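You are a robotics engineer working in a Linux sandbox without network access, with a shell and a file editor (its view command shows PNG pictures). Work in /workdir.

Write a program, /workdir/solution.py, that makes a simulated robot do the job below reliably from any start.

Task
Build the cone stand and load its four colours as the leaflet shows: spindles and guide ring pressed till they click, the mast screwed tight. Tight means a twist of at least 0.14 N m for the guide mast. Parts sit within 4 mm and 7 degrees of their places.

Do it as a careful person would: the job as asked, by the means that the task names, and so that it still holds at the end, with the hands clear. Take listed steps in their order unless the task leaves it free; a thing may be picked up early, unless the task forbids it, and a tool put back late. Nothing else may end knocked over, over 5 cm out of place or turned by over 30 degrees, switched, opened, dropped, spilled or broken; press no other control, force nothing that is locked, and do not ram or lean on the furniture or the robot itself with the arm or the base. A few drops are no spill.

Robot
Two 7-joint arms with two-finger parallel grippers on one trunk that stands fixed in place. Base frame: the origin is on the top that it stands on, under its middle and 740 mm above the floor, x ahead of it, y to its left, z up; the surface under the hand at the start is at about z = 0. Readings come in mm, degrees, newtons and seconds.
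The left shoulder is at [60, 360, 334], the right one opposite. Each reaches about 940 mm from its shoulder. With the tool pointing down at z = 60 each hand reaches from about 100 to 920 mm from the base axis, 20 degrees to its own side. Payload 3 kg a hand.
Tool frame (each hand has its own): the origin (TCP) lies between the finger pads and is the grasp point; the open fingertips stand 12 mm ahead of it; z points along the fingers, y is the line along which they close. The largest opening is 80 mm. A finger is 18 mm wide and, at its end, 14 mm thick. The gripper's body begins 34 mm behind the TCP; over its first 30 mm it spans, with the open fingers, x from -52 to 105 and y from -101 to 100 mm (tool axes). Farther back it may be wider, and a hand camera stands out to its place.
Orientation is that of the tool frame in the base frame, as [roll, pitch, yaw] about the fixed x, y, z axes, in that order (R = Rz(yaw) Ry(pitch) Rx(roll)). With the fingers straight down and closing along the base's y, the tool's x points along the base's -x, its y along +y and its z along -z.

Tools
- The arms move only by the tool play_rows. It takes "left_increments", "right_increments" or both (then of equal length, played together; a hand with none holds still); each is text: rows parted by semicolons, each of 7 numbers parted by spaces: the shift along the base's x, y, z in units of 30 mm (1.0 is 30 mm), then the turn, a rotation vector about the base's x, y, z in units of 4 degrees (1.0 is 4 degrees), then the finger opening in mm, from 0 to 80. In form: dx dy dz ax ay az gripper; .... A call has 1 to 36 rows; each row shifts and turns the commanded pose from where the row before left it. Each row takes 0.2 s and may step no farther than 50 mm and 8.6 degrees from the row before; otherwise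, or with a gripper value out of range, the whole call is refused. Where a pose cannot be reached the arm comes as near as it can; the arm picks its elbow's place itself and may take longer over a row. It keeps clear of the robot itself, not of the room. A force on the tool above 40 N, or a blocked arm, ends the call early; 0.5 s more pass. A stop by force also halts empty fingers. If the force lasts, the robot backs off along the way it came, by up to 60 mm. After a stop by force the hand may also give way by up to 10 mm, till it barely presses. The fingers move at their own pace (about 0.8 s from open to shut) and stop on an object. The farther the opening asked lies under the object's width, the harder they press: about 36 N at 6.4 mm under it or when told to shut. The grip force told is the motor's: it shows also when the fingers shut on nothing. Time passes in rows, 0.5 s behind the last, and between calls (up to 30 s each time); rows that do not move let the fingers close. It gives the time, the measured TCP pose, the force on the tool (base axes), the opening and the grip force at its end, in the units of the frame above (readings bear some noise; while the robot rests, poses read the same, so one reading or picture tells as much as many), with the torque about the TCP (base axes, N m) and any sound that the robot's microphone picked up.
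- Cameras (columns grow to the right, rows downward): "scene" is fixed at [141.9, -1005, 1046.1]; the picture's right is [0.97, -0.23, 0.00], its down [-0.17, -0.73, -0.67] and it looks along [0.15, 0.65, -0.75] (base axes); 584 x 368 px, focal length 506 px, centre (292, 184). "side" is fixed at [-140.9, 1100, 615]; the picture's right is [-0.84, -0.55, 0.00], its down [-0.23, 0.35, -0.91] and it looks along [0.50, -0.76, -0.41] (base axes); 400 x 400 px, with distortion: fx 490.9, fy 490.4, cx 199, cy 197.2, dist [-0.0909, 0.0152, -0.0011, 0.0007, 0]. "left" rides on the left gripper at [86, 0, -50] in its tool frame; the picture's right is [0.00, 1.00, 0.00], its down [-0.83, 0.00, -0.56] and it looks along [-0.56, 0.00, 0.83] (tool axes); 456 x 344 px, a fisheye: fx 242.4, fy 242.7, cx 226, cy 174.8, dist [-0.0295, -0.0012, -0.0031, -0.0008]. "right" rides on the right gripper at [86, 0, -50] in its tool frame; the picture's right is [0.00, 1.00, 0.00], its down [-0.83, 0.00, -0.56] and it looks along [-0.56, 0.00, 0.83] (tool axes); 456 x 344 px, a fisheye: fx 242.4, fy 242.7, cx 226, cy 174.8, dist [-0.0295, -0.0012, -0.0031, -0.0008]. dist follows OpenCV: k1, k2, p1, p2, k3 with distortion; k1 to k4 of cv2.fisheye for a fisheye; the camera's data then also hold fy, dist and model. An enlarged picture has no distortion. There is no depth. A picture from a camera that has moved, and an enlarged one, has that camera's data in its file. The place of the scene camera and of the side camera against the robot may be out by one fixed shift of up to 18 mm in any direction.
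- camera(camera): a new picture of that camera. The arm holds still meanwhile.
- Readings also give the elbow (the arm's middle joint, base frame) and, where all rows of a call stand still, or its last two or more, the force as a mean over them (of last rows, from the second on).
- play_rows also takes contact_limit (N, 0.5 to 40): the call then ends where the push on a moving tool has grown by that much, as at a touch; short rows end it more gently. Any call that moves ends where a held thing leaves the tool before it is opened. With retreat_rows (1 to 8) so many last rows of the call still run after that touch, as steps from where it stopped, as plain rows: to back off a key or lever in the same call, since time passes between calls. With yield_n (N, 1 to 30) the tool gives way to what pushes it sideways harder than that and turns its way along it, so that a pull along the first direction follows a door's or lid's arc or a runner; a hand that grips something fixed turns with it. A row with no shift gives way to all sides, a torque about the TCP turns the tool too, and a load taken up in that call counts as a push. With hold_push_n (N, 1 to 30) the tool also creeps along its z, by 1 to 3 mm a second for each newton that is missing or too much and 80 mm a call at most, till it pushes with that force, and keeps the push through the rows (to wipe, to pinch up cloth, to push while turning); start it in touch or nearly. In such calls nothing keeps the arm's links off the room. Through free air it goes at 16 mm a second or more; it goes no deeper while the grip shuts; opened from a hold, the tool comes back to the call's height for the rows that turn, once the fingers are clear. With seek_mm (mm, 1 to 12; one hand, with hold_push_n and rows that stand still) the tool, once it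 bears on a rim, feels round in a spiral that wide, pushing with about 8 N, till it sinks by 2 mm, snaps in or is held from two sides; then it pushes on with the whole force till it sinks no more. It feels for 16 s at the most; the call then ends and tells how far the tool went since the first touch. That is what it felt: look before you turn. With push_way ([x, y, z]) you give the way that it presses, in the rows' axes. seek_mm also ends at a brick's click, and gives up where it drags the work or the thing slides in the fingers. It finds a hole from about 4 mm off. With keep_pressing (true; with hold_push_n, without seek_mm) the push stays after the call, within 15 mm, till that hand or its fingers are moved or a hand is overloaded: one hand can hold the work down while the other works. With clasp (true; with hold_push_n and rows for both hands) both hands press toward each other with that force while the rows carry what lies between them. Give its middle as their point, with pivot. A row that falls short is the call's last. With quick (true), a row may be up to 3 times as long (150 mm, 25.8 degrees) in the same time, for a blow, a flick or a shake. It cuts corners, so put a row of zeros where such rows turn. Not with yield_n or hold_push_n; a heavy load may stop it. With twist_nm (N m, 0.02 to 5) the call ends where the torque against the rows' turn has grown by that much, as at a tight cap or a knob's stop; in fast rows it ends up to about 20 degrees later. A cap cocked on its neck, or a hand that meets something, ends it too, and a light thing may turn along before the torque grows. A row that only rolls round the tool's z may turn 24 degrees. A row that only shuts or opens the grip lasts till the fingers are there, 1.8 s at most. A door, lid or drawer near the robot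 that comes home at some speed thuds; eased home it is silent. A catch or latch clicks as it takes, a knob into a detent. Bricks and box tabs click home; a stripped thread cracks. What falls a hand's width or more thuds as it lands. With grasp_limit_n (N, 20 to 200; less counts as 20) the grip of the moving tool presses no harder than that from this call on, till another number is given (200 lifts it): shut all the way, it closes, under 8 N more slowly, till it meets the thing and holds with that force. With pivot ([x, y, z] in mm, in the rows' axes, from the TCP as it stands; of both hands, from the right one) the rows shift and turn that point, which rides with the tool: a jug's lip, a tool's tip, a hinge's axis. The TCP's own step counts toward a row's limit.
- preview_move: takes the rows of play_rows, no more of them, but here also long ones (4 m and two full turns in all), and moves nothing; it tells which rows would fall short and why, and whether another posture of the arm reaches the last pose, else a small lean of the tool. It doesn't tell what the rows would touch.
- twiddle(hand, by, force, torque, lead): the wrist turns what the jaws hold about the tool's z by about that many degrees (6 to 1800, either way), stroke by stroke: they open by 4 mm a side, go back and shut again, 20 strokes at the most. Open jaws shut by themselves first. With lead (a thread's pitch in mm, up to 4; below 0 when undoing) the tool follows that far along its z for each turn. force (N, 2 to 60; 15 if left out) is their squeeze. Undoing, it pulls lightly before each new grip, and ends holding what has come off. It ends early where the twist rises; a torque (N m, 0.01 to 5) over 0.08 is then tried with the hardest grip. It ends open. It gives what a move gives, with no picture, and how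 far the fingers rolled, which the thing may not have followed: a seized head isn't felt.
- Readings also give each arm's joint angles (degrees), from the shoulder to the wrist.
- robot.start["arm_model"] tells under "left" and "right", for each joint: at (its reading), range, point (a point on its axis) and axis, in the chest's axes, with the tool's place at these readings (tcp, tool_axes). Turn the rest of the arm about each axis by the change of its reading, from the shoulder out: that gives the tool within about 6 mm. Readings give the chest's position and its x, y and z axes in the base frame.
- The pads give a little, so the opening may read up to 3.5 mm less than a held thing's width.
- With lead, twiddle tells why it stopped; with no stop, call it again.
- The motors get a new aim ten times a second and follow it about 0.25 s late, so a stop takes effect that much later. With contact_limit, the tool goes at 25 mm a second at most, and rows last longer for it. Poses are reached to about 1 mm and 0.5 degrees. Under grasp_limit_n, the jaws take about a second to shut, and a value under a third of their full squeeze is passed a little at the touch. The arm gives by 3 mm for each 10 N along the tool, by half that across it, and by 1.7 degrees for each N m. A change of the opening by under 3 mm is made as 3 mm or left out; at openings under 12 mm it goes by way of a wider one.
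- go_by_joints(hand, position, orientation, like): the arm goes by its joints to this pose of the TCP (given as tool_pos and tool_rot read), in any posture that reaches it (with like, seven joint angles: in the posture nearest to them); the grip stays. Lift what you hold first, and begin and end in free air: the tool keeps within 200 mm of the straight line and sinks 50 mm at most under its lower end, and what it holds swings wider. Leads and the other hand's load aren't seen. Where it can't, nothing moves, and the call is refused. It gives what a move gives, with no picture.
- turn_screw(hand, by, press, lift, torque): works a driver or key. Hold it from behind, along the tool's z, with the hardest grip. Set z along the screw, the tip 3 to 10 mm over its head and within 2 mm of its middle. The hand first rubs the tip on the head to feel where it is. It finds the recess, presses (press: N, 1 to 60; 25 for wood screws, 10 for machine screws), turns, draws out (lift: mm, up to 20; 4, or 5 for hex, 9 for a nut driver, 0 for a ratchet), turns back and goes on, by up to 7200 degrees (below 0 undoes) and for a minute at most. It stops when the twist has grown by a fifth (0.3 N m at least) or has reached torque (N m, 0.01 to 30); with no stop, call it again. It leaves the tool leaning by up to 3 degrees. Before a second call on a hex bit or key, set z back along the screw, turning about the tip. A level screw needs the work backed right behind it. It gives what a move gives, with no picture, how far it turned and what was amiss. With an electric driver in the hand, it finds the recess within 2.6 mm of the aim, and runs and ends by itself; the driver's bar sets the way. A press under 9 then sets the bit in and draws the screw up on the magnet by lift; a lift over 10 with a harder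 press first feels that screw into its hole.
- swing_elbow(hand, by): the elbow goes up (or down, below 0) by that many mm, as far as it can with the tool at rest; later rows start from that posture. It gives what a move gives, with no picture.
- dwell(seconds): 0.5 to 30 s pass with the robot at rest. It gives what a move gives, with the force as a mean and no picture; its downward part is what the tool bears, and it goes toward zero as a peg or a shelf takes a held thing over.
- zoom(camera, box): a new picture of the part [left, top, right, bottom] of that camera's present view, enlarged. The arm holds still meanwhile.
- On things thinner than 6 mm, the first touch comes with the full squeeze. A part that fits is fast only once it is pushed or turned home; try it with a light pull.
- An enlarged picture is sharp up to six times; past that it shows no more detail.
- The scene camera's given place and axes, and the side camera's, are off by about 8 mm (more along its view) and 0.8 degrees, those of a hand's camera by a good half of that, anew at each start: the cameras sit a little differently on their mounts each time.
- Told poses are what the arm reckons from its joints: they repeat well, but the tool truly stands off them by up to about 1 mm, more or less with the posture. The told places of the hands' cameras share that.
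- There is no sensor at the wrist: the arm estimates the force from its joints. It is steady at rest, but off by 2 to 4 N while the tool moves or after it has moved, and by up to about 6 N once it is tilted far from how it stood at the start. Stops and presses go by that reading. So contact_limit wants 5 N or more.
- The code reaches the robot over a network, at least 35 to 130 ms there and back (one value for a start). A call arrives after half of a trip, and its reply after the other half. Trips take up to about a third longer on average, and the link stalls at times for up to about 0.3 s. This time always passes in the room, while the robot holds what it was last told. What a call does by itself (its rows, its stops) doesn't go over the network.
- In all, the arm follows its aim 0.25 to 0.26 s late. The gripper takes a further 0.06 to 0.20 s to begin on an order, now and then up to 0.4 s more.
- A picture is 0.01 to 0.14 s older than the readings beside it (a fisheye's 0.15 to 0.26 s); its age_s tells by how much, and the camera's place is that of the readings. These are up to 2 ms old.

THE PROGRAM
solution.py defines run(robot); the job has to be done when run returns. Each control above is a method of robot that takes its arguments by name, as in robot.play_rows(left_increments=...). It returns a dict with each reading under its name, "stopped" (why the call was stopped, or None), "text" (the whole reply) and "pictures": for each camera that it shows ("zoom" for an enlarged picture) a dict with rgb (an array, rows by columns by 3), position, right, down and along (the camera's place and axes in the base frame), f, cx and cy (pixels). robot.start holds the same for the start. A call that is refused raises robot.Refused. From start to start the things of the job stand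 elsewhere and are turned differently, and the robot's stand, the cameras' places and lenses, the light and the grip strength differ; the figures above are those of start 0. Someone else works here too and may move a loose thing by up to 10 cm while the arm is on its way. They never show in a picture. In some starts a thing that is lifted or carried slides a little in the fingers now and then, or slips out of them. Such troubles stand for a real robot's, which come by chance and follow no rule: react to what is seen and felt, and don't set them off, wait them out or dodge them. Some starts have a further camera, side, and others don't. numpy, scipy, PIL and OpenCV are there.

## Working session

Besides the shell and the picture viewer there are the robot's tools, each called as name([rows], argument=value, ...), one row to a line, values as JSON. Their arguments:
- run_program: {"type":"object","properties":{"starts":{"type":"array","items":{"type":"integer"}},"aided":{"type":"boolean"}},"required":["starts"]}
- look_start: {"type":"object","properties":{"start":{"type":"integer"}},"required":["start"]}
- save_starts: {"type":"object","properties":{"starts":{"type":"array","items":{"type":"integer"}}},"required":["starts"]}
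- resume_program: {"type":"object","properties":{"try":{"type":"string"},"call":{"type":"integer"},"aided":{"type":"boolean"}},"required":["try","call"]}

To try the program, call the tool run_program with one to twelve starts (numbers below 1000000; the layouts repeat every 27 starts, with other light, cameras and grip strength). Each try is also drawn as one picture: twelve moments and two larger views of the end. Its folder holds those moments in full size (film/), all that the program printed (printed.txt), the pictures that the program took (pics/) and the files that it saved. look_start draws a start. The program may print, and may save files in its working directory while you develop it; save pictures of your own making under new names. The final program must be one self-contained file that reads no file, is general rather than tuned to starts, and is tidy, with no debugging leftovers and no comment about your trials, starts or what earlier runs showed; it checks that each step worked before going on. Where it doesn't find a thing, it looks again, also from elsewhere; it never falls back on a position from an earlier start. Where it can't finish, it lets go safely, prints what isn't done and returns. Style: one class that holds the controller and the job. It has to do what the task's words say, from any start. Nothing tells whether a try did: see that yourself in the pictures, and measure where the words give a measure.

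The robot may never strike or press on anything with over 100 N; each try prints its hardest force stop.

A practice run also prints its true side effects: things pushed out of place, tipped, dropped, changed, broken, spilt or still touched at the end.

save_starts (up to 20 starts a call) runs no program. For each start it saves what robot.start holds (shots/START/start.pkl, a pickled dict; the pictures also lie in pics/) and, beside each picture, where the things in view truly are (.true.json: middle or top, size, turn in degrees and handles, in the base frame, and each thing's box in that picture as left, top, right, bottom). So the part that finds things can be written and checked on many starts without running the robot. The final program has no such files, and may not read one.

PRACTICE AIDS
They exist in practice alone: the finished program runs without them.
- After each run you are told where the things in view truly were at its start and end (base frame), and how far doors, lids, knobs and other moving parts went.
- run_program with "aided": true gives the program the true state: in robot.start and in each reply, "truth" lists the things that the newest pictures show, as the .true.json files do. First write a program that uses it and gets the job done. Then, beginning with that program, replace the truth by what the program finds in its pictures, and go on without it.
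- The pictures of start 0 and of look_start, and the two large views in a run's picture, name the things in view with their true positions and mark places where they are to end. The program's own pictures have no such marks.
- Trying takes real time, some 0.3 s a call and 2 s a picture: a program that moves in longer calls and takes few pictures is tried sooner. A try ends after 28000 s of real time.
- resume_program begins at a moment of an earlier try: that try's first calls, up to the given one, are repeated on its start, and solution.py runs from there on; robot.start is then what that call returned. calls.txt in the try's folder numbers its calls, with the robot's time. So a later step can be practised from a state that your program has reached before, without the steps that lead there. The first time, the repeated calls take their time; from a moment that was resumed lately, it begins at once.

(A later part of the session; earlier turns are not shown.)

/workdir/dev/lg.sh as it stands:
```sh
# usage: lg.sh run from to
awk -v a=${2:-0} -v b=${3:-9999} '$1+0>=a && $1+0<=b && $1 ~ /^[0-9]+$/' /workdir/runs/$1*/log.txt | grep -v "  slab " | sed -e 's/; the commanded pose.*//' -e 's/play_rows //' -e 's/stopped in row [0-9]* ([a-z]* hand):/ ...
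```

```bash
cd /workdir; grep -n "" runs/055_start177/log.txt | grep -m1 "GRIP felt"; W=200 sh dev/lg.sh 055_start177 230 760 | grep -v "refound\|seat fit" | head -120
```

```text
93:280 GRIP felt pad [129.3 177.1   0. ]  left 90 32 4 c20 t=625
230 pin hole [-0.2 -1.1 0. ] tip 0.83 [-21.2 0.8 55.4]
234 set down [260.7 -38.6 7.4]
235 ! right t=536 [259.5 -37.5 63.6] F [-3.4, -2.8, 22.1] T [-0.23, 0.07, -0.03] w 13.3 30.4 heard: snap
235 pressed [260.4 -38.3 4.3]
237 off pose right [ 1.6 -0.8 -6.9 0. -0.5] [1.0, 1.9, -2.5] [ 42.7 -3.5 17. 159.6 -50.4 25.5 -61.8]
253 close [298.7 335.8 0. ] 0.71 true-est [-1.7 -0.8 0.5] tilt 0/0
257 picked 52.7 1.5
260 hold pad [-4.9 0.1 15.1] 20.9 0.62 true-est [-1.2 -0.4 -0.5] tilt 0/1 w 52.7 1.1
269 close [128.4 176.3 0. ] 0.71 true-est [-1.4 0.7 0.5] tilt 0/0
280 FOUND felt pad mid [129.3 177.1 4.5] [0.0, 0.0, 1.0] None 0.75 true-est [-2.3 -0.1 0.5] tilt 0/0
280 GRIP felt pad [129.3 177.1 0. ] left 90 32 4 c20 t=625
286 close [128.3 175.9 0. ] 0.64 true-est [-1.3 1.1 0.5] tilt 0/0
289 ! left t=643 [128.4 174.2 17.8] F [-0.9, -0.3, 1.0] T [0.05, 0.06, -0.12] w 52.7 1.0 the held thing left the tool
290 picked 52.7 1.8
293 hold pad [-8.1 1.7 16.8] 30.6 0.79 true-est [-1.6 1. 0.8] tilt 0/1 w 52.7 1.5
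293 to plate [50. 50.] 0.0 [167.6 30.6]
301 TROUBLE lose the felt pad slipped out of the left hand fit 0.17
328 FOUND felt pad mid [334.6 32.2 19.5] [0.0, 0.0, 1.0] None 0.74 true-est [-1.6 0.8 1.5] tilt 177/0
328 NO GRIP felt pad [334.6 32.2 15. ]
328 TROUBLE grasp no hand could get at the felt pad fit 0.74
335 close [411.8 394.8 0. ] 0.70 true-est [-1.8 -0.8 0.5] tilt 0/0
338 ! left t=724 [413. 395.1 16.7] F [0.3, 0.5, 0.3] T [0.07, 0.05, -0.16] w 52.4 1.6 the held thing left the tool
339 picked 52.4 1.7
342 hold pad [-5. -0.2 16. ] 21.3 0.61 true-est [-2.2 0.1 -0.1] tilt 0/1 w 52.4 1.0
350 close [249.6 410.8 0. ] 0.70 true-est [-2.6 -0.8 0.5] tilt 0/0
357 close [250.3 410.7 0. ] 0.70 true-est [-3.3 -0.7 0.5] tilt 0/0
359 ! left t=762 [272.8 452.1 20.9] F [-0.3, -1.7, 0.8] T [-0.04, -0.04, -0.35] w 80.0 0.1 TOUCH
361 ! left t=764 [253.1 446.3 22.2] F [0.0, -1.2, -2.0] T [0.09, 0.22, -0.44] w 80.0 0.1 the force on the tool passed its limit at 40 N (the readings are from after the stop)
362 CRAMPED 15 115
370 FOUND felt pad mid [235.3 402.9 4.5] [0.0, 0.0, 1.0] None 0.72 true-est [-2.3 0.1 0.5] tilt 0/0
370 GRIP felt pad [235.3 402.9 0. ] left 195 42 4 c7 t=777
376 close [235.7 403.4 0. ] 0.66 true-est [-2.7 -0.4 0.5] tilt 0/0
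380 picked 52.7 1.9
383 hold pad [-6.7 -0.2 15.7] 39.0 0.78 true-est [-1.8 -0.4 -1.1] tilt 0/3 w 52.7 2.3
383 to plate [ 50. -50.] 0.0 [77.8 39. ]
385 ! left t=804 [339.4 428.7 186.6] F [1.4, 0.1, -0.5] T [0.09, 0.1, -0.22] w 52.4 1.5 the held thing left the tool
387 hold pad [-6.3 -0.2 17. ] 39.2 0.81 true-est [-0.2 0.3 -0.7] tilt 31/28 w 52.4 1.5
392 hold pad [-5.6 1.7 17.1] 37.8 0.70 true-est [-1.2 0.5 -1.1] tilt 3/1 w 52.4 1.3
394 set down [360. -60.5 41.7]
407 close [164.4 237.5 0. ] 0.63 true-est [-2.4 1.5 0.5] tilt 0/0
411 picked 52.7 0.9
414 hold pad [-8.1 1.4 15.1] 39.5 0.79 true-est [-2. 0.1 -0.3] tilt 1/2 w 52.7 0.8
419 ! left t=862 [201.9 219.2 21.1] F [0.1, -0.5, 0.0] T [0.17, -0.04, -0.07] w 52.7 0.9 TOUCH
423 close [200.7 222.5 0. ] 0.69 true-est [-2.7 0.5 0.5] tilt 0/0
435 TROUBLE look_closely the felt pad is not where it was fit 0.76
452 FOUND felt pad mid [199.7 224.2 4.5] [0.0, 0.0, 1.0] None 0.00 true-est [-1.7 -1.2 0.5] tilt 0/0
452 GRIP felt pad [199.7 224.2 0. ] left 120 42 4 c18 t=944
458 close [200.4 222.2 0. ] 0.65 true-est [-2.4 0.8 0.5] tilt 0/0
461 ! left t=963 [201.9 220. 17.9] F [-0.1, 0.0, -1.3] T [0.05, 0.07, -0.21] w 49.6 19.9 the held thing left the tool
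462 picked 52.7 1.1
465 hold pad [-10.9 1. 16.2] 42.8 0.74 true-est [-1.4 1.2 1.9] tilt 0/1 w 52.7 1.6
465 to plate [-50. 50.] 0.0 [257.9 42.8]
472 hold pad [-11.8 -0.7 17.1] 42.7 0.76 true-est [-1.2 -1.1 2.7] tilt 1/0 w 52.7 1.8
474 set down [285.2 60.6 38.6]
485 close [400.5 294.2 0. ] 0.72 true-est [-1.5 -0.2 0.5] tilt 0/0
488 ! left t=1008 [402.2 294.1 16.4] F [1.6, -0.4, -0.1] T [0.15, 0.18, 0.06] w 49.6 2.5 the held thing left the tool
489 picked 48.0 14.7
492 TROUBLE lose the felt pad slipped out of the left hand fit 0.56
501 FOUND felt pad mid [402.4 296. 4.5] [0.0, 0.0, 1.0] None 0.62 true-est [-3.4 -1. 0.5] tilt 0/0
501 GRIP felt pad [402.4 296. 0. ] left 165 12 4 c0 t=1028
506 close [400.8 295.1 0. ] 0.71 true-est [-1.8 -0.1 0.5] tilt 0/0
510 picked 53.0 0.0
513 TROUBLE lose the felt pad slipped out of the left hand fit 0.15
522 FOUND felt pad mid [470.7 338.7 4.5] [0.0, 0.0, 1.0] None 0.00 true-est [-1.7 0.3 0.5] tilt 0/0
522 GRIP felt pad [470.7 338.7 0. ] left 180 12 4 c0 t=1066
527 close [471.3 339.1 0. ] 0.72 true-est [-2.3 -0.1 0.5] tilt 0/0
530 ! left t=1086 [471.5 338.2 15.6] F [1.3, 0.7, 0.2] T [-0.1, 0.26, -0.05] w 52.1 2.1 the held thing left the tool
531 picked 51.8 1.6
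534 hold pad [-1.1 0.1 14. ] 8.4 0.64 true-est [-0.9 -0.3 -1.9] tilt 0/4 w 51.8 1.8
534 to plate [-50. -50.] 0.0 [78.1 8.4]
540 hold pad [-0.4 1.3 15.4] 9.0 0.69 true-est [-0.9 0.2 -0.1] tilt 3/1 w 51.8 1.2
542 set down [263. -38.2 44. ]
546 NO GRIP felt pad [334.6 32.2 15. ]
546 PUSH felt pad [334.6 32.2 19.5] None
546 TROUBLE grasp no hand could get at the felt pad fit 0.88
574 FOUND felt pad mid [334.8 32.4 19.5] [0.0, 0.0, 1.0] None 0.75 true-est [-1.8 0.6 1.5] tilt 177/0
574 NO GRIP felt pad [334.8 32.4 15. ]
574 PUSH felt pad [334.8 32.4 19.5] None
574 TROUBLE grasp no hand could get at the felt pad fit 0.75
600 FOUND felt pad mid [334.8 32.4 19.5] [0.0, 0.0, 1.0] None 0.77 true-est [-1.8 0.6 1.5] tilt 177/0
600 NO GRIP felt pad [334.8 32.4 15. ]
600 PUSH felt pad [334.8 32.4 19.5] None
600 TROUBLE grasp no hand could get at the felt pad fit 0.77
626 FOUND felt pad mid [335.1 32. 19.5] [0.0, 0.0, 1.0] None 0.79 true-est [-2.1 1. 1.5] tilt 177/0
626 NO GRIP felt pad [335.1 32. 15. ]
626 PUSH felt pad [335.1 32. 19.5] None
626 TROUBLE grasp no hand could get at the felt pad fit 0.79
652 FOUND felt pad mid [334.5 32.5 19.5] [0.0, 0.0, 1.0] None 0.74 true-est [-1.5 0.5 1.5] tilt 177/0
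652 NO GRIP felt pad [334.5 32.5 15. ]
652 PUSH felt pad [334.5 32.5 19.5] None
652 TROUBLE grasp no hand could get at the felt pad fit 0.74
678 FOUND felt pad mid [334.7 32.6 19.5] [0.0, 0.0, 1.0] None 0.77 true-est [-1.7 0.4 1.5] tilt 177/0
678 NO GRIP felt pad [334.7 32.6 15. ]
678 PUSH felt pad [334.7 32.6 19.5] None
678 TROUBLE grasp no hand could get at the felt pad fit 0.77
704 FOUND felt pad mid [334.7 32.6 19.5] [0.0, 0.0, 1.0] None 0.76 true-est [-1.7 0.4 1.5] tilt 177/0
704 NO GRIP felt pad [334.7 32.6 15. ]
704 PUSH felt pad [334.7 32.6 19.5] None
704 TROUBLE grasp no hand could get at the felt pad fit 0.76
730 FOUND felt pad mid [334.9 32.2 19.5] [0.0, 0.0, 1.0] None 0.78 true-est [-1.9 0.8 1.5] tilt 177/0
730 NO GRIP felt pad [334.9 32.2 15. ]
730 PUSH felt pad [334.9 32.2 19.5] None
730 TROUBLE grasp no hand could get at the felt pad fit 0.78
756 FOUND felt pad mid [334.9 32.5 19.5] [0.0, 0.0, 1.0] None 0.77 true-est [-1.9 0.5 1.5] tilt 177/0
756 NO GRIP felt pad [334.9 32.5 15. ]
756 PUSH felt pad [334.9 32.5 19.5] None
756 TROUBLE grasp no hand could get at the felt pad fit 0.77
```

```bash
cd /workdir; for r in 150 163 157; do echo == $r; grep -n "40 N\|CRAMPED\|PUSH\|NO GRIP\|FOUND\|TROUBLE" runs/055_start$r/log.txt | cut -d: -f2- | cut -c1-220; done; sed -n 350,363p runs/055_start177/all.txt | cut -c1-200
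```

```text
== 150
285 CRAMPED -70 113
294   FOUND felt pad mid [112.3 206.6   4.5] [0.0, 0.0, 1.0] None 0.46 true-est [ 1.7 -0.6  0.5] tilt 0/0
360   ! play_rows left t=764 [241.8 445.   21.6] F [0.1, 1.7, 0.1] T [0.03, 0.05, 0.44] w 80.0 0.0 stopped in row 2 (left hand): the force on the tool passed its limit at 40 N (the readings are from after the stop); the 
361 CRAMPED 15 115
369   FOUND felt pad mid [223.6 401.9   4.5] [0.0, 0.0, 1.0] None 0.30 true-est [ 0.4 -0.9  0.5] tilt 0/0
429   FOUND felt pad mid [208.6 210.7   4.5] [0.0, 0.0, 1.0] None 0.65 true-est [ 0.4 -0.7  4.5] tilt 10/0
502 CRAMPED 50 118
510   FOUND felt pad mid [180.  501.6   4.5] [0.0, 0.0, 1.0] None 0.40 true-est [-0.  -0.6  0.5] tilt 0/0
540 TROUBLE persist test over fit 0.88
== 163
280   FOUND felt pad mid [127.8 176.2   4.5] [0.0, 0.0, 1.0] None 0.76 true-est [-0.8 -1.2  0.5] tilt 0/0
342   ! play_rows left t=707 [219.  438.7  21.1] F [2.9, -1.5, -0.8] T [0.2, 0.13, -0.06] w 79.8 0.0 stopped in row 4 (left hand): the force on the tool passed its limit at 40 N (the readings are from after the stop); th
343 CRAMPED 15 115
351   FOUND felt pad mid [201.1 396.    4.5] [0.0, 0.0, 1.0] None 0.64 true-est [-0.1 -1.   0.5] tilt 0/0
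393 TROUBLE lose the felt pad slipped out of the left hand fit 0.15
401   FOUND felt pad mid [439.  575.6   4.5] [0.0, 0.0, 1.0] None 0.42 true-est [-1.  -0.6  0.5] tilt 0/0
449 TROUBLE look_closely the felt pad is not where it was fit 0.46
563   FOUND felt pad mid [298.7 282.    4.5] [0.0, 0.0, 1.0] None 0.72 true-est [-0.7 -1.   0.5] tilt 0/0
612 TROUBLE look_closely the felt pad is not where it was fit 0.05
642   FOUND felt pad mid [209.2 211.2  24.5] [0.0, 0.0, 1.0] None 0.79 true-est [-1.2 -1.2  0.5] tilt 0/0
670 TROUBLE persist test over fit 0.89
== 157
228 TROUBLE lose the spindle slipped out of the left hand fit 0.72
256   FOUND spindle mid [235.4 -43.4  47. ] [0.0, 0.0, 1.0] plate 0.73 true-est [-0.4  0.4  1. ] tilt 0/0
322   FOUND felt pad mid [125.6 176.8   4.5] [0.0, 0.0, 1.0] None 0.70 true-est [ 1.4 -0.8  0.5] tilt 0/0
392 CRAMPED 15 115
400   FOUND felt pad mid [231.5 408.    4.5] [0.0, 0.0, 1.0] None 0.35 true-est [-2.5 -0.   0.5] tilt 0/0
443 TROUBLE lose the felt pad slipped out of the left hand fit 0.34
469   FOUND felt pad mid [381.9 -29.8  19.5] [0.0, 0.0, 1.0] None 0.77 true-est [-0.9  0.8  0.5] tilt 180/0
533 TROUBLE look_closely the felt pad is not where it was fit 0.37
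564   FOUND felt pad mid [209.5 218.4  21.4] [0.01, 0.71, 0.71] None 0.70 true-est [-1.5 -0.4  0.6] tilt 43/45
564 NO GRIP felt pad [209.4 215.2  18.2]
564 TROUBLE grasp no hand could get at the felt pad fit 0.70
600 CRAMPED 50 118
608   FOUND felt pad mid [174.2 491.6   4.5] [0.0, 0.0, 1.0] None 0.40 true-est [-2.2  0.4  0.5] tilt 0/0
635 NO GRIP felt pad [209.4 215.2  18.2]
635   PUSH felt pad [209.5 218.4  21.4] ('left', array([165.8, 200.9,  36.3, 108. ,  50. ]), array([17.3, 10. ]), 80.0)
656 TROUBLE grasp no hand could get at the felt pad fit 0.70
683   FOUND felt pad mid [209.3 231.8  15.7] [-0.01, 0.44, 0.9] None 0.64 true-est [-1.3  0.2  0.3] tilt 26/26
716 TROUBLE persist test over fit 0.84
350 zoom right t=743.2 [ 202.9 -889.5  278.2] F[0.9, 1.6, -0.3] w36.3 g0.0 {'camera': 'left', 'box': [167, 109, 283, 225]}
351 play_rows left t=747.5 [291.5 422.4 146.7] F[1.3, -0.9, -0.7] w80.0 g0.1 {}
352 play_rows left t=748.9 [291.3 421.8 210.4] F[2.5, -0.1, 0.6] w80.0 g0.0 {}
353 play_rows left t=751.0 [326.9 476.1 210.2] F[1.1, -0.5, -0.7] w80.0 g0.0 {}
354 play_rows left t=753.2 [272.2 452.4 159.3] F[-0.3, -0.4, -0.7] w80.0 g0.0 {}
355 play_rows left t=754.2 [271.6 452.8 129.6] F[0.1, -0.9, 0.0] w80.0 g0.1 {}
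356 dwell right t=755.4 [ 202.9 -889.4  278.2] F[0.3, 1.4, 0.3] w36.3 g0.1 {'seconds': 0.7}
357 zoom right t=755.4 [ 202.9 -889.4  278.2] F[0.3, 1.4, 0.3] w36.3 g0.1 {'camera': 'left', 'box': [123, 205, 224, 306]}
358 play_rows left t=756.7 [272.  452.4 124.8] F[0.6, -0.4, -0.2] w80.0 g0.0 {}
359 play_rows left t=761.8 [272.8 452.1  20.9] F[-0.3, -1.7, 0.8] w80.0 g0.1 {'contact_limit': 6}
360 play_rows left t=762.5 [272.7 452.1  20.9] F[-0.4, -1.9, 0.5] w80.0 g0.0 {}
361 play_rows left t=764.3 [253.1 446.3  22.2] F[0.0, -1.2, -2.0] w80.0 g0.1 {'contact_limit': 15}
362 play_rows left t=766.8 [252.9 445.5 132.2] F[0.1, -1.4, -2.2] w80.0 g0.0 {}
363 play_rows left t=768.1 [252.2 444.8 161.8] F[0.4, -1.3, -1.0] w80.0 g0.1 {}
```

```bash
cd /workdir; diff dev/src_050/50_plan.py src/50_plan.py | head -150; cat dev/sv.py dev/pv.py
```

```text
4,6c4,6
<         """The pose of a grip (heading, lean, height along the part, how far short of its axis, opening)."""
<         pose = np.array([*(self.yawed(grip.heading) @ [-grip.short, 0, 0]), grip.heading, grip.lean])
<         pose[:3] += thing.foot + grip.along * thing.axis - self.axes(pose) @ PINCH
---
>         """The pose of a grip (heading, lean, height along the part, opening)."""
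>         pose = np.array([0, 0, 0, grip.heading, grip.lean], float)
>         pose[:3] = thing.foot + grip.along * thing.axis - self.axes(pose) @ PINCH
137,138c137,138
<     def ways_to_grip(self, thing, lean):
<         """The grips (heading, along, short, opening) that may do for a part, each with what speaks against it."""
---
>     def ways_to_grip(self, thing):
>         """The grips (heading, along, opening) that may do for a part, each with what speaks against it."""
142,144d141
<             if thing.kind == "pad" and lean > 45:
<                 yield from ((first + turn, part["grips"][0], by, part["opening"], 20 * by) for by in PAD_SHORTS)
<                 continue
147c144
<                 yield first + turn, along, 0, part["opening"] + 10 * (skew > 31), skew + 10 * rank
---
>                 yield first + turn, along, part["opening"] + 10 * (skew > 31), skew + 10 * rank
149c146
<                     yield first + turn, along, 0, 2 * self.radius(thing.kind, along) + 9, skew + 10 * rank + 15
---
>                     yield first + turn, along, 2 * self.radius(thing.kind, along) + 9, skew + 10 * rank + 15
155,157c152,153
<         for heading, along, short, opening, dislike in self.ways_to_grip(thing, lean):
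<             grip = SimpleNamespace(hand=hand, heading=heading, lean=lean, along=along, short=short,
<                                    opening=min(opening, 80))
---
>         for heading, along, opening, dislike in self.ways_to_grip(thing):
>             grip = SimpleNamespace(hand=hand, heading=heading, lean=lean, along=along, opening=min(opening, 80))
159c155
<             grip.way, grip.drag = self.way_out(hand, thing, pose), self.yawed(heading) @ [-PAD_DRAG * (short > 0), 0, 0]
---
>             grip.way = self.way_out(hand, thing, pose)
162,163c158
<                     or any(self.hand_gap(one, near, grip.opening) < 1
<                            for one in np.linspace(pose, pose + [*grip.drag, 0, 0], 4 if short else 1))):
---
>                     or self.hand_gap(pose, near, grip.opening) < 1):
184a180
>         leans = (0, 12, 22, 32, 42, -12, -22) + (50,) * (upright and thing.kind != "pad")
186,187c182
<                    + 6 * (self.arms[hand].facing is not None), hand, lean)
<                   for hand in HANDS for lean in (0, 12, 22, 32, 42, -12, -22) + (50,) * upright]
---
>                    + 6 * (self.arms[hand].facing is not None), hand, lean) for hand in HANDS for lean in leans]
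237,238c232,252
<     def push_poses(self, thing, points, stroke):
<         """The hands and poses that put the fingertips at one of these points and have room all through a stroke."""
---
>     def new_push(self, hand, point, heading, lean, stroke, finger=0):
>         """A stroke that begins with the lowest edge of the shut fingertips, or of one open finger, at a point."""
>         opening, pose = HOOK_OPENING if finger else PUSH_OPENING, np.array([0, 0, 0, heading, lean], float)
>         pose[:3] = point - self.axes(pose) @ [-9 * np.sign(lean), finger * (opening / 2 + 7), 12]
>         return SimpleNamespace(hand=hand, point=point, pose=pose, stroke=np.r_[stroke, 0, 0], opening=opening)
> 
>     def push_cost(self, thing, push, spheres):
>         """What speaks against coming down to a push, making its stroke and rising from its end."""
>         hand, poses = push.hand, np.linspace(push.pose, push.pose + push.stroke, 9)
>         near = spheres[np.linalg.norm(spheres[:, :3] - poses[4, :3], axis=1) < 260 + np.linalg.norm(push.stroke)]
>         if any(self.hand_gap(pose, near, push.opening) < 1
>                or self.ground(self.fingertips(pose, push.opening)) >= push.point[2] for pose in poses):
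>             return np.inf
>         first, last = (self.way_out(hand, thing, pose) for pose in poses[[0, -1]])
>         rising = poses[-1] + np.outer((0.3, 0.6, 1), PUSH_HOVER * last)
>         if self.sweep(hand, [*poses, *rising], None, spheres, push.opening)[0] < 1:
>             return np.inf
>         return self.cost(hand, thing, push.pose + PUSH_HOVER * first, push.pose, spheres, push.opening)[0]
> 
>     def pushes(self, thing, points, stroke):
>         """The pushes with the shut fingertips at one of these points that have room and have not been tried."""
240c254
<         steps, aside = np.linspace(0, np.r_[stroke, 0, 0], 9), np.cross(self.unit(stroke), UP)
---
>         aside = np.cross(self.unit(stroke), UP)
244d257
<             near = spheres[np.linalg.norm(spheres[:, :3] - thing.foot, axis=1) < 330 + np.linalg.norm(stroke)]
246,253c259,274
<                 pose = np.array([0, 0, 0, self.bearing(stroke) + turn, lean], float)
<                 pose[:3] = point + offset * aside - self.axes(pose) @ [-9 * np.sign(lean), 0, 12]
<                 if (self.hand_gap(pose, marks, PUSH_OPENING) < 1
<                         and all(self.hand_gap(one, near, PUSH_OPENING) > 1
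<                                 and self.ground(self.fingertips(one, PUSH_OPENING)) < point[2] for one in pose + steps)
<                         and self.cost(hand, thing, self.raised(pose, 110), pose, spheres, PUSH_OPENING)[0] < np.inf
<                         and self.sweep(hand, pose + steps, None, spheres, PUSH_OPENING)[0] > 1):
<                     yield hand, pose, point
---
>                 push = self.new_push(hand, point + offset * aside, self.bearing(stroke) + turn, lean, stroke)
>                 if self.hand_gap(push.pose, marks, push.opening) < 1 and self.push_cost(thing, push, spheres) < np.inf:
>                     push.point = point
>                     yield push
> 
>     def best_hook(self, pad, stroke):
>         """The best way to drag a pad along a stroke with one fingertip in its hole; else None."""
>         least, best = np.inf, None
>         for hand in HANDS:
>             spheres = self.scene_for(hand, pad)
>             for heading, lean, finger in itertools.product(range(0, 360, 12), (50, 36, 24, -24), (1, -1)):
>                 push = self.new_push(hand, pad.foot + HOOK_HEIGHT * pad.axis, heading, lean, stroke, finger)
>                 cost = self.push_cost(pad, push, spheres) + abs(self.wrap(heading + 180 - self.bearing(stroke))) / 10
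>                 if cost < least:
>                     least, best = cost, push
>         return best
256c277
<         """A new push (hand, pose, stroke, point) that brings a fallen part nearer to a grip; else None."""
---
>         """A push or a drag that brings a fallen part all or some of the way to a grip; else None."""
259,262c280,283
<         for side, stroke in itertools.product((0, 1), strokes):
<             for hand, pose, point in self.push_poses(thing, self.push_points(thing, self.unit(stroke))[side], stroke):
<                 return hand, pose, stroke, point
<         return None
---
>         hooks = (self.best_hook(thing, stroke) for stroke in strokes if thing.kind == "pad")
>         pushes = (push for side, stroke in itertools.product((0, 1), strokes)
>                   for push in self.pushes(thing, self.push_points(thing, self.unit(stroke))[side], stroke))
>         return next(filter(None, itertools.chain(hooks, pushes)), None)
# usage: sv.py run n1 n2 ... : montage of views, with the believed places of things drawn
import sys; sys.path.insert(0,'/workdir/dev')
from off import *
ims=[]; d=None
for a in sys.argv[1:]:
    if 'start' in a: d=loadrun(a); continue
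    e=min(d['views'],key=lambda e:abs(e['n']-int(a))); c,v=restore(d,e)
    ed=[np.zeros((0,6))]+[c.circle(t.foot,8,12) for t in c.things if t.foot is not None]
    im=draw(c,v,np.vstack(ed),520/v.lens['rgb'].shape[1]); cv2.putText(im,'%d %s'%(e['n'],e['tag']),(5,15),0,0.5,(0,0,255),1); ims.append(im)
grid(ims,min(3,len(ims)),'/tmp/a.png')
import sys,glob,cv2,numpy as np
sys.path.insert(0,'/workdir/dev')
from off import grid
ims=[]
for n in sys.argv[2:]:
    f=glob.glob('/workdir/runs/%s/pics/%03d_*.png'%(sys.argv[1],int(n)))[0]; im=cv2.imread(f)
    im=cv2.resize(im,None,fx=300/im.shape[0],fy=300/im.shape[0],interpolation=cv2.INTER_AREA); im=(255*(im/255.)**0.65).astype(np.uint8)
    if im.shape[1]>300: im=im[:,(im.shape[1]-300)//2:][:,:300].copy()
    cv2.putText(im,n,(5,15),0,0.5,(0,0,255),1); ims.append(im)
grid(ims,5,'/tmp/a.png')
```

```bash
cd /workdir; cat dev/exp_hook.py; ls dev | tr '\n' ' '; for r in 052 053 054; do echo == $r; cat runs/${r}_start177/printed.txt | cut -c1-170 | head -14; done
```

```text
def run(robot):
    c = ConeStand(robot)
    np.set_printoptions(precision=1, suppress=True)
    h = 'left'
    for k in HANDS:
        x, y = c.pose(k)[:2]; c.leg(k, np.array([min(x, 440), y, 360, 180, 0]))
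    pad = [x for x in c.things if x.kind == 'pad'][0]
    home = np.array([410., 394, 0]); pad.foot = home.copy()
    def where():
        r = c.call('camera', camera=h)
        t = min([t for t in r['truth'] if 'felt pad' in t['name']], key=lambda t: np.linalg.norm(t['centre'] - pad.foot))
        return np.array(t['centre']) * [1, 1, 0], t['tilt']
    c.leg(h, np.array([430, 394, 200, 180, 30.]))
    def back():
        g = c.grip_pose(pad, SimpleNamespace(heading=180, lean=50, along=4.5, opening=74, short=0))
        c.arms[h].opening = 74
        c.leg(h, c.raised(g, 30)); c.leg(h, g, speed=12); c.set_opening(h, 52.5); c.call('dwell', seconds=0.7)
        g[:2] += (home - pad.foot)[:2]; c.leg(h, g, speed=8); c.set_opening(h, 74); c.leg(h, c.raised(g, 60)); pad.foot = home.copy()
    back()
    for side, out, aside, deep in [(-1, o, a, 4) for o, a in [(0, 0), (0, 3), (0, -3), (0, 4.5), (0, -4.5), (0, 6), (0, -6), (0, 9), (0, -9), (3, 0), (5, 0), (7, 0), (9, 0), (3, 3), (3, -3), (5, 2), (5, -2), (-3, 0), (-3, 3), (-3, -3)]]:
        pose = np.array([0, 0, 0, 180, 50], float)
        pose[:3] = pad.foot + [out, aside, 9 - deep] - c.axes(pose) @ [-9, 47 * side, 12]
        c.arms[h].opening = 80.0
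        c.leg(h, c.raised(pose, 40)); c.descend(h, pose, 6)
        z = c.pose(h)[2] - pose[2]; f0 = c.state[h + '_contact_force']; e = c.pose(h)[:2] - pose[:2]
        r = c.glide(h, c.pose(h) + [30, 0, 0, 0, 0], contact_limit=15); f2 = c.state[h + '_contact_force']
        c.glide(h, c.raised(c.pose(h), 90), speed=15.); p, tilt = where()
        print(side, out, aside, 'z %.1f' % z, e, f0, f2, bool(r['stopped']), p - pad.foot, tilt); pad.foot = p
        back()
a.png am.py b.png cand_036.py cand_044.py cand_050.py col.py col2.py collect_body.py cramp.py drop.py ed.py exp1.py exp_base.py exp_base2.py exp_body.py exp_hook.py exp_pad.py exp_pad2.py force_drag.py geo.py good_029.py good_033.py hooks.py kin.py lg.sh lib0.py m0.png m1.png m2.png mk.sh mont.py off.py pins_only.py pv.py reach.py src_033 src_036 src_044 src_050 src_v1 sv.py t1.py t10.py t11.py t12.py t13.py t14.py t15.py t16.py t17.py t18.py t19.py t2.py t20.py t21.py t22.py t23.py t24.py t25.py t26.py t27.py t28.py t29.py t3.py t30.py t31.py t32.py t33.py t34.py t35.py t36.py t37.py t38.py t39.py t4.py t40.py t41.py t42.py t43.py t44.py t45.py t46.py t47.py t48.py t49.py t5.py t50.py t51.py t52.py t53.py t54.py t55.py t6.py t7.py t8.py t9.py tab.py tr.py == 052
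1 0 0 z 4.7 [-0.4  0.6] [0.9, -1.4, -0.9] [0.8, -0.4, -1.5] False [-2.  1.  0.] 0
1 0 1.5 z 5.1 [ 0.5 -0.8] [1.2, -0.1, -1.7] [0.8, -0.7, -1.2] False [ 0. -1.  0.] 0
1 0 -1.5 z 4.7 [-0.3  0.2] [1.1, -0.5, -1.8] [0.2, -1.3, -1.3] False [ 0. -1.  0.] 0
1 0 3 z 5.0 [-0.3 -0.3] [0.3, -0.8, -1.3] [-0.1, -0.9, -1.9] False [ 1. -1.  0.] 0
1 0 -3 z 4.9 [-0.6  0.1] [0.5, -0.8, -1.2] [0.2, -0.8, -1.6] False [0. 0. 0.] 0
1 0 4.5 z 4.9 [0.6 0.3] [0.6, -0.7, -0.5] [0.8, -1.4, -1.3] False [1. 0. 0.] 0
1 0 -4.5 z 4.9 [ 0.1 -0.2] [0.9, -0.8, -0.5] [0.9, -0.5, -1.3] False [ 2. -1.  0.] 0
1 0 7 z 4.9 [-0.  -0.2] [0.3, -0.7, -1.0] [0.6, -0.7, -1.4] False [3. 0. 0.] 0
1 0 -7 z 4.7 [-0.1  0.7] [-0.9, -0.6, 0.0] [0.3, -1.3, -1.3] False [0. 0. 0.] 0
1 3 0 z 4.9 [-0.1 -0.5] [0.1, -1.0, -1.5] [0.7, 0.1, -1.1] False [ 1. -1.  0.] 0
1 6 0 z 4.8 [0.2 0. ] [0.7, -0.5, 0.5] [0.3, -0.9, -1.7] False [ 6. -1.  0.] 0
1 3 2 z 4.9 [-0.5 -0.2] [1.0, -0.3, -0.9] [1.2, -0.2, -1.7] False [ 3. -1.  0.] 0
1 3 -2 z 5.2 [0.1 0. ] [1.5, -1.4, 1.0] [1.7, -0.7, -1.3] False [ 0. -1.  0.] 0
-1 0 0 z 0.3 [0.3 0.5] [1.5, -1.1, -0.2] [-1.5, -1.2, 4.4] False [27.  1.  0.] 0
== 053
-1 0 0 z -0.0 [-0.2  0.3] [1.1, -0.7, -1.1] [-1.5, -0.4, 3.3] False [26.  0.  0.] 0
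-1 0 3 z 4.0 [0.1 0.6] [0.7, -1.6, -0.6] [0.6, -1.6, -1.2] False [1. 0. 0.] 0
-1 0 -3 z 0.9 [0.4 0.5] [0.8, -0.2, -0.5] [-2.6, -1.9, 1.5] False [25. -3.  0.] 0
-1 0 4.5 z 4.4 [0.3 0.6] [0.0, -1.0, -2.0] [-0.6, -1.4, -1.5] False [1. 0. 0.] 0
-1 0 -4.5 z 3.9 [-0.6 -0.4] [0.6, -0.7, -1.4] [0.1, -0.1, -0.5] False [4. 0. 0.] 0
-1 0 6 z 2.9 [ 0.5 -0.4] [0.4, -1.5, 2.0] [0.5, -1.0, 1.5] False [5. 0. 0.] 0
-1 0 -6 z 3.7 [-0.5  0. ] [1.2, -0.8, -0.6] [0.9, -1.0, -1.7] False [3. 0. 0.] 0
-1 0 9 z 3.9 [-0.   0.3] [1.3, -0.4, -1.5] [-0.5, -0.3, -1.1] False [-1.  0.  0.] 0
-1 0 -9 z 3.8 [-0.1 -0.1] [0.3, -0.5, 0.0] [0.9, -1.0, -1.5] False [ 4. -1.  0.] 0
-1 3 0 z 0.6 [-0.2  0.2] [0.2, -1.1, 2.6] [-0.6, 0.0, 3.2] False [29.  0.  0.] 0
-1 5 0 z 1.9 [0.1 0. ] [0.9, 0.0, -0.9] [-2.3, -0.5, 3.5] False [29.  0.  0.] 0
-1 7 0 z 3.7 [ 0.6 -0.4] [1.5, -1.3, 0.0] [0.3, 0.1, -1.4] False [-1.  0.  0.] 0
-1 9 0 z 3.8 [-0.8  0.3] [2.1, -0.2, -1.6] [0.6, -0.2, -0.5] False [1. 0. 0.] 0
-1 3 3 z 3.6 [ 0.8 -0.3] [1.8, -0.2, 1.0] [0.3, -0.9, -2.0] False [1. 0. 0.] 0
== 054
left hand would fall short: row 2, 3, 26, 27, 28 (row 2: the arm would meet the robot's body; short by 60.0 mm and 0.0 degrees; no clear posture reaches the last pose fro
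```

```bash
cd /workdir; python dev/sv.py 055_start177 299 301 312 328 2>&1 | tail -3; sed -n 293,330p runs/055_start177/all.txt | cut -c1-150; sed -n 326,331p runs/055_start177/calls.txt
```

```text
293 zoom right t=647.6 [ 202.9 -889.5  278.2] F[1.3, 1.5, -0.5] w36.3 g0.0 {'camera': 'left', 'box': [105, 100, 348, 344]}
294 play_rows left t=650.1 [137.8 149.3  93. ] F[0.4, 0.8, -0.3] w52.7 g1.3 {}
295 play_rows left t=652.1 [144.6 130.8 217.9] F[0.4, 0.6, -0.5] w52.7 g1.6 {}
296 play_rows left t=655.5 [382.2  36.9 217.8] F[0.2, -0.5, -1.0] w52.7 g1.8 {}
297 play_rows left t=656.8 [382.5  36.6 169.5] F[0.2, -0.3, 0.0] w52.7 g1.2 {}
298 play_rows left t=657.8 [382.6  36.4 139.3] F[1.4, -0.4, 0.4] w52.4 g0.0 {}
299 dwell right t=659.1 [ 202.9 -889.5  278.2] F[0.9, 1.6, -0.1] w36.3 g0.1 {'seconds': 0.7}
300 camera right t=659.1 [ 202.9 -889.5  278.2] F[0.9, 1.6, -0.1] w36.3 g0.1 {'camera': 'left'}
301 zoom right t=659.1 [ 202.9 -889.5  278.2] F[0.9, 1.6, -0.1] w36.3 g0.1 {'camera': 'left', 'box': [108, 102, 350, 344]}
302 play_rows left t=662.7 [382.   36.5 159.5] F[1.5, 0.2, -0.9] w52.4 g0.1 {'contact_limit': 20}
303 play_rows left t=664.2 [382.1  36.9 210. ] F[0.2, -0.7, -1.0] w80.0 g0.0 {}
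304 play_rows left t=666.1 [357.5 -44.9 229.9] F[0.3, 0.0, -0.3] w80.0 g0.0 {}
305 dwell right t=667.4 [ 202.9 -889.5  278.2] F[0.8, 1.5, -0.2] w36.3 g0.2 {'seconds': 0.7}
306 camera right t=667.4 [ 202.9 -889.5  278.2] F[0.8, 1.5, -0.2] w36.3 g0.2 {'camera': 'left'}
307 play_rows left t=669.3 [464.2  61.3 230. ] F[0.7, -1.1, -0.9] w80.0 g0.0 {}
308 dwell right t=670.5 [ 203.  -889.4  278.2] F[0.9, 2.0, -0.2] w36.3 g0.0 {'seconds': 0.7}
309 camera right t=670.5 [ 203.  -889.4  278.2] F[0.9, 2.0, -0.2] w36.3 g0.0 {'camera': 'left'}
310 play_rows left t=674.9 [262.2   0.4 210. ] F[0.5, -0.7, 0.2] w80.0 g0.1 {}
311 play_rows left t=675.9 [261.8  -0.1 200.1] F[0.1, -0.8, 0.0] w80.0 g0.0 {}
312 dwell right t=677.1 [ 202.9 -889.4  278.2] F[0.7, 1.4, -0.3] w36.3 g0.0 {'seconds': 0.7}
313 zoom right t=677.1 [ 202.9 -889.4  278.2] F[0.7, 1.4, -0.3] w36.3 g0.0 {'camera': 'left', 'box': [226, 96, 357, 227]}
314 play_rows left t=678.2 [261.7   0.1 209.9] F[0.3, -1.1, 0.1] w80.0 g0.0 {}
315 play_rows left t=680.2 [415.1  49.6 209.9] F[0.3, -0.4, -0.5] w80.0 g0.0 {}
316 play_rows left t=681.1 [415.4  49.5 199.2] F[-0.4, 0.1, 0.0] w80.0 g0.0 {}
317 dwell right t=682.4 [ 203.  -889.4  278.2] F[0.7, 1.5, 0.0] w36.3 g0.0 {'seconds': 0.7}
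318 zoom right t=682.4 [ 203.  -889.4  278.2] F[0.7, 1.5, 0.0] w36.3 g0.0 {'camera': 'left', 'box': [93, 85, 223, 216]}
319 play_rows left t=691.6 [415.4  49.8 210.1] F[-0.3, 0.4, -0.4] w80.0 g0.0 {}
320 play_rows left t=693.4 [264.9  -0.2 209.6] F[0.8, -0.3, -0.1] w80.0 g0.0 {}
321 play_rows left t=694.3 [265.2  -0.5 199.7] F[-0.1, -0.2, 0.1] w80.0 g0.1 {}
322 dwell right t=695.6 [ 202.9 -889.4  278.2] F[1.1, 1.4, -0.3] w36.3 g0.0 {'seconds': 0.7}
323 zoom right t=695.6 [ 202.9 -889.4  278.2] F[1.1, 1.4, -0.3] w36.3 g0.0 {'camera': 'left', 'box': [245, 115, 339, 208]}
324 play_rows left t=696.7 [265.3  -0.5 209.5] F[-0.5, -0.6, -1.1] w80.0 g0.0 {}
325 play_rows left t=698.6 [419.4  50.1 209.9] F[0.6, 0.0, 0.2] w80.0 g0.1 {}
326 play_rows left t=699.6 [418.6  49.9 199.9] F[0.8, -0.4, 0.6] w80.0 g0.1 {}
327 dwell right t=700.9 [ 202.9 -889.4  278.2] F[1.3, 1.6, -0.2] w36.3 g0.1 {'seconds': 0.7}
328 zoom right t=700.9 [ 202.9 -889.4  278.2] F[1.3, 1.6, -0.2] w36.3 g0.1 {'camera': 'left', 'box': [111, 104, 204, 197]}
329 play_rows left t=708.6 [419.   49.8 210.1] F[0.9, -0.1, -1.1] w74.1 g0.0 {}
330 play_rows left t=711.6 [411.2 392.7 209.7] F[1.0, -0.3, -0.2] w74.1 g0.0 {}
326 699.6 s play_rows
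327 700.9 s dwell
328 700.9 s zoom
329 708.6 s play_rows
330 711.6 s play_rows
331 713.1 s go_by_joints
```

View /tmp/a.png

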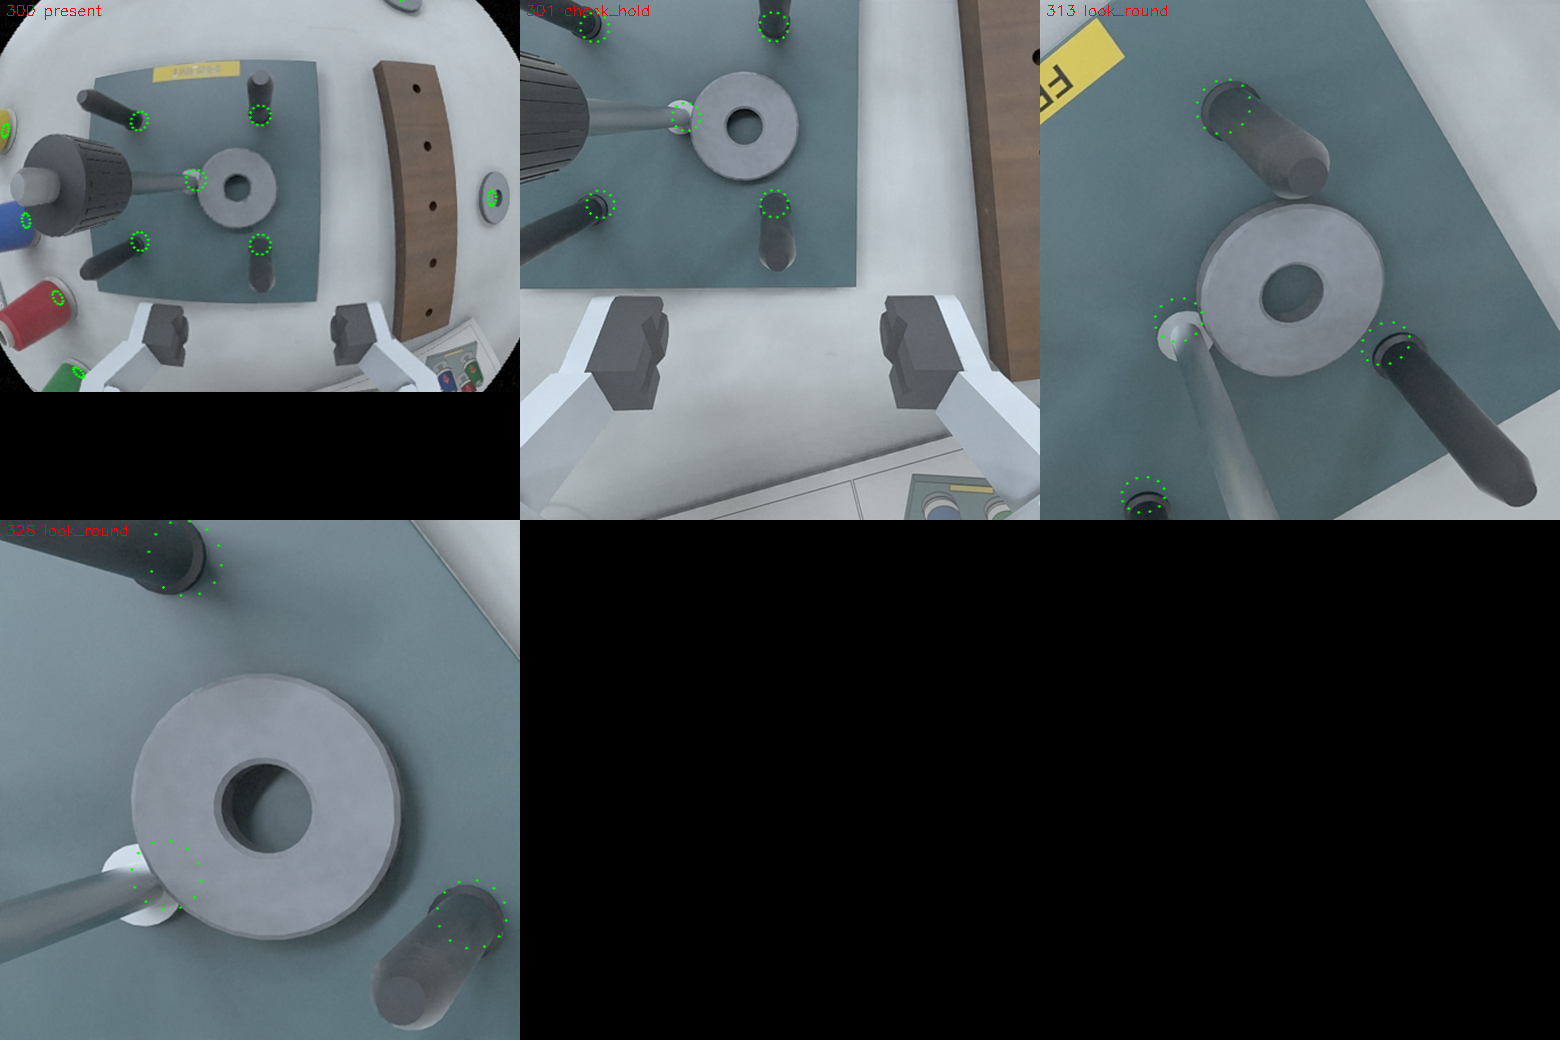

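```bash
cd /workdir; head -40 dev/exp_pad.py; echo ----; head -40 dev/exp_pad2.py; grep -l "" runs/04[5-8]*/printed.txt | while read f; do echo == $f; head -24 $f | cut -c1-150; done
```

```text
def run(robot):
    c = ConeStand(robot)
    np.set_printoptions(precision=1, suppress=True)
    T = [t for t in robot.start['truth'] if 'felt pad' in t['name']]
    t = max(T, key=lambda t: t['centre'][0])
    pad = [x for x in c.things if x.kind == 'pad'][0]
    pad.foot = np.array([*t['centre'][:2], 0.0])
    h = 'left'
    out = []
    def rd(r): return '%.1f/%.1f%s' % (r[h + '_width'], r[h + '_grasp_force'], '!' if r['stopped'] else '')
    def seq(ops):
        return c.call('play_rows', left_increments=';'.join('0 0 0 0 0 0 %g' % o for o in ops))
    for lean, ops in [(0, [52]), (0, [60, 56, 52]), (12, [60, 56, 52]), (22, [58, 52]), (0, [58, 54, 50]), (12, [58, 54, 50]), (22, [59, 55, 51]), (12, [59, 55, 51]), (0, [50]), (12, [57, 54, 51]), (0, [57, 53])]:
        g = c.grip_pose(pad, 180, lean)
        c.arms[h].opening = 74
        c.leg(h, c.raised(g, 60)); c.leg(h, g, speed=12)
        s = '%d %s: ' % (lean, ops)
        s += rd(seq(ops)); c.arms[h].opening = ops[-1]
        s += ' ' + rd(c.call('dwell', seconds=0.5)); s += ' ' + rd(c.call('dwell', seconds=1))
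        s += ' up ' + rd(c.glide(h, c.raised(g, 30), speed=12)); s += ' ' + rd(c.glide(h, c.raised(g, 100), speed=30))
        s += ' ' + rd(c.glide(h, c.raised(g, 1), speed=20))
        c.set_opening(h, 74)
        c.leg(h, c.raised(g, 100))
        r = c.call('camera', camera=h)
        t = min([t for t in r['truth'] if 'felt pad' in t['name']], key=lambda t: np.linalg.norm(t['centre'] - pad.foot))
        s += ' %s' % (np.array(t['centre']) - pad.foot)
        pad.foot = np.array([*t['centre'][:2], 0.0])
        print(s)
----


def run(robot):
    c = ConeStand(robot)
    np.set_printoptions(precision=1, suppress=True)
    h = 'left'
    for k in HANDS:
        x, y = c.pose(k)[:2]; c.leg(k, np.array([min(x, 440), y, 360, 180, 0]))
    pad = [x for x in c.things if x.kind == 'pad'][0]
    pad.foot = np.array([298., 392, 0])
    def rd(r): return '%.1f/%.1f%s' % (r[h + '_width'], r[h + '_grasp_force'], '!' if r['stopped'] else '')
    def where():
        r = c.call('camera', camera=h)
        t = min([t for t in r['truth'] if 'felt pad' in t['name']], key=lambda t: np.linalg.norm(t['centre'] - pad.foot))
        return np.array(t['centre']), t['tilt']
    c.leg(h, np.array([330, 392, 200, 180, 30.]))
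    sign = 1
    for short, sq in [(0, 52.5), (8, 52.5), (12, 52.5), (12, 50), (16, 52.5), (16, 50), (16, 47), (20, 50), (20, 47), (20, 43), (14, 50), (14, 50)]:
        g = c.grip_pose(pad, SimpleNamespace(heading=180, lean=50, along=4.5, opening=74)); g[0] += short
        c.arms[h].opening = 74
        c.leg(h, c.raised(g, 60)); c.leg(h, g, speed=12)
        s = '%d %s: ' % (short, sq)
        c.set_opening(h, sq); s += rd(c.call('dwell', seconds=0.7))
        s += ' up ' + rd(c.glide(h, g + [27, 0, 45, 0, 0], speed=12)); s += ' ' + rd(c.glide(h, g + [80, 0, 140, 0, 0], speed=30))
        c.call('dwell', seconds=1); p, tilt = where(); s += ' held %s %s' % (p - pad.foot - [80, 0, 140], tilt)
        c.glide(h, c.raised(g, 30)); c.glide(h, c.raised(g, 1), speed=20)
        c.set_opening(h, 74)
        c.leg(h, c.raised(g, 100)); p, tilt = where()
        s += ' %s' % (p - pad.foot)
        pad.foot = p * [1, 1, 0]
        print(s)
    for lean, out, deep in [(50, 18, 3), (50, 18, 5), (50, 18, 1.5), (36, 18, 3), (0, 0, 3)]:
        pose = np.array([0, 0, 0, 180, lean], float)
        pose[:3] = pad.foot + [out, 0, 9 - deep] - c.axes(pose) @ [-9 * np.sign(lean), 0, 12]
        c.arms[h].opening = 4.0
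        c.leg(h, c.raised(pose, 60)); c.descend(h, pose, 6)
        z = c.pose(h)[2] - pose[2]; f0 = c.state[h + '_contact_force']
        c.nudge(h, -np.clip(z - 1, 0, 2.5) * UP); f1 = c.state[h + '_contact_force']
        r = c.glide(h, c.pose(h) + [30 * sign, 0, 0, 0, 0], contact_limit=15); f2 = c.state[h + '_contact_force']
        c.glide(h, c.raised(c.pose(h), 110), speed=15.); c.set_opening(h, 74); p, tilt = where()
== runs/045_start155/printed.txt
Trying again: the fingers missed the green cone
The cone stand is built and loaded.
== runs/045_start156/printed.txt
Trying again: the felt pad slipped out of the left hand
The cone stand is built and loaded.
== runs/045_start157/printed.txt
Trying again: the red cone slipped out of the left hand
The cone stand is built and loaded.
== runs/045_start158/printed.txt
The cone stand is built and loaded.
== runs/045_start159/printed.txt
Trying again: the felt pad slipped out of the left hand
Trying again: the felt pad slipped out of the right hand
The cone stand is built and loaded.
== runs/045_start160/printed.txt
Trying again: the felt pad slipped out of the left hand
The cone stand is built and loaded.
== runs/045_start161/printed.txt
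Trying again: the felt pad slipped out of the left hand
The cone stand is built and loaded.
== runs/045_start162/printed.txt
The cone stand is built and loaded.
== runs/045_start163/printed.txt
Trying again: the guide mast slipped out of the right hand
Trying again: the fingers missed the guide mast
Trying again: the fingers missed the guide mast
Trying again: the guide mast is not where it was
Trying again: there is no clear way for the right hand
Trying again: the guide mast slipped out of the left hand
Trying again: the guide mast is not where it was
Trying again: the guide mast is not where it was
Trying again: the guide mast could not be brought over its place
Stopping: too many attempts at one step
Not done: guide mast, spindle, spindle, spindle, spindle, felt pad, felt pad, felt pad, felt pad, red cone, yellow cone, green cone, blue cone, guide 
== runs/045_start164/printed.txt
Trying again: the spindle slipped out of the left hand
Trying again: no hand could get at the spindle
Trying again: no hand could get at the spindle
Trying again: no hand could get at the spindle
Trying again: no hand could get at the spindle
Trying again: no hand could get at the spindle
Trying again: the spindle is not where it was
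Trying again: the felt pad slipped out of the left hand
The cone stand is built and loaded.
== runs/045_start165/printed.txt
Trying again: the yellow cone slipped out of the left hand
Trying again: the yellow cone slipped out of the left hand
Trying again: the green cone slipped out of the left hand
Trying again: the green cone slipped out of the right hand
Trying again: the right hand met something on its way down to the green cone
The cone stand is built and loaded.
== runs/045_start166/printed.txt
The cone stand is built and loaded.
== runs/046_start163/printed.txt
Trying again: the spindle slipped out of the right hand
Trying again: no hand could get at the spindle
Trying again: no hand could get at the spindle
Trying again: no hand could get at the spindle
Trying again: no hand could get at the spindle
Trying again: no hand could get at the spindle
Trying again: no hand could get at the spindle
Trying again: no hand could get at the spindle
Trying again: no hand could get at the spindle
Trying again: no hand could get at the spindle
Trying again: no hand could get at the spindle
Trying again: no hand could get at the spindle
Trying again: no hand could get at the spindle
Trying again: no hand could get at the spindle
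Stopping: too many attempts at one step
Not done: spindle, felt pad, felt pad, felt pad, felt pad, red cone, yellow cone, green cone, blue cone, guide ring
== runs/046_start164/printed.txt
Trying again: the felt pad slipped out of the left hand
Trying again: the felt pad slipped out of the left hand
The cone stand is built and loaded.
== runs/047_start163/printed.txt
[201.3, 892.0, 305.3] [-170.1, -8.9, -105.8] 80.0 [-0.5, -0.2, 3.2] None
   {'name': 'cone stand base', 'centre': [326.0, 19.0, 8.0], 'size': [190.0, 190.0, 15.0], 'yaw': -71.0, 'tilt': 0, 'foot_top_z': [0.0, 15.0]}
   {'name': 'guide mast', 'centre': [279.0, -36.0, 21.0], 'size': [24.0, 24.0, 172.0], 'yaw': -64.0, 'tilt': 92, 'foot_top_z': [1.0, 41.0]}
Traceback (most recent call last):
  File "solution.py", line 7, in run
    show(robot.camera(camera='left'))
    ~~~~^^^^^^^^^^^^^^^^^^^^^^^^^^^^^
  File "solution.py", line 3, in show
    print(r['left_tool_pos'], r['left_tool_rot'], r['left_width'], r['left_contact_force'], r.get('stopped'))
          ~^^^^^^^^^^^^^^^^^
KeyError: 'left_tool_pos'
== runs/048_start163/printed.txt
[[336.3, 31.8, 101.6], [179.6, 46.8, 48.1], 9.0, [0.7, -0.4, 5.5]] None
   {'name': 'guide mast', 'centre': [327.0, 21.0, 101.0], 'size': [24.0, 24.0, 172.0], 'yaw': 43.0, 'tilt': 7, 'foot_top_z': [14.0, 188.0]}
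[None, None, None, None] None
   {'name': 'guide mast', 'centre': [327.0, 21.0, 101.0], 'size': [24.0, 24.0, 172.0], 'yaw': 43.0, 'tilt': 7, 'foot_top_z': [14.0, 188.0]}
```

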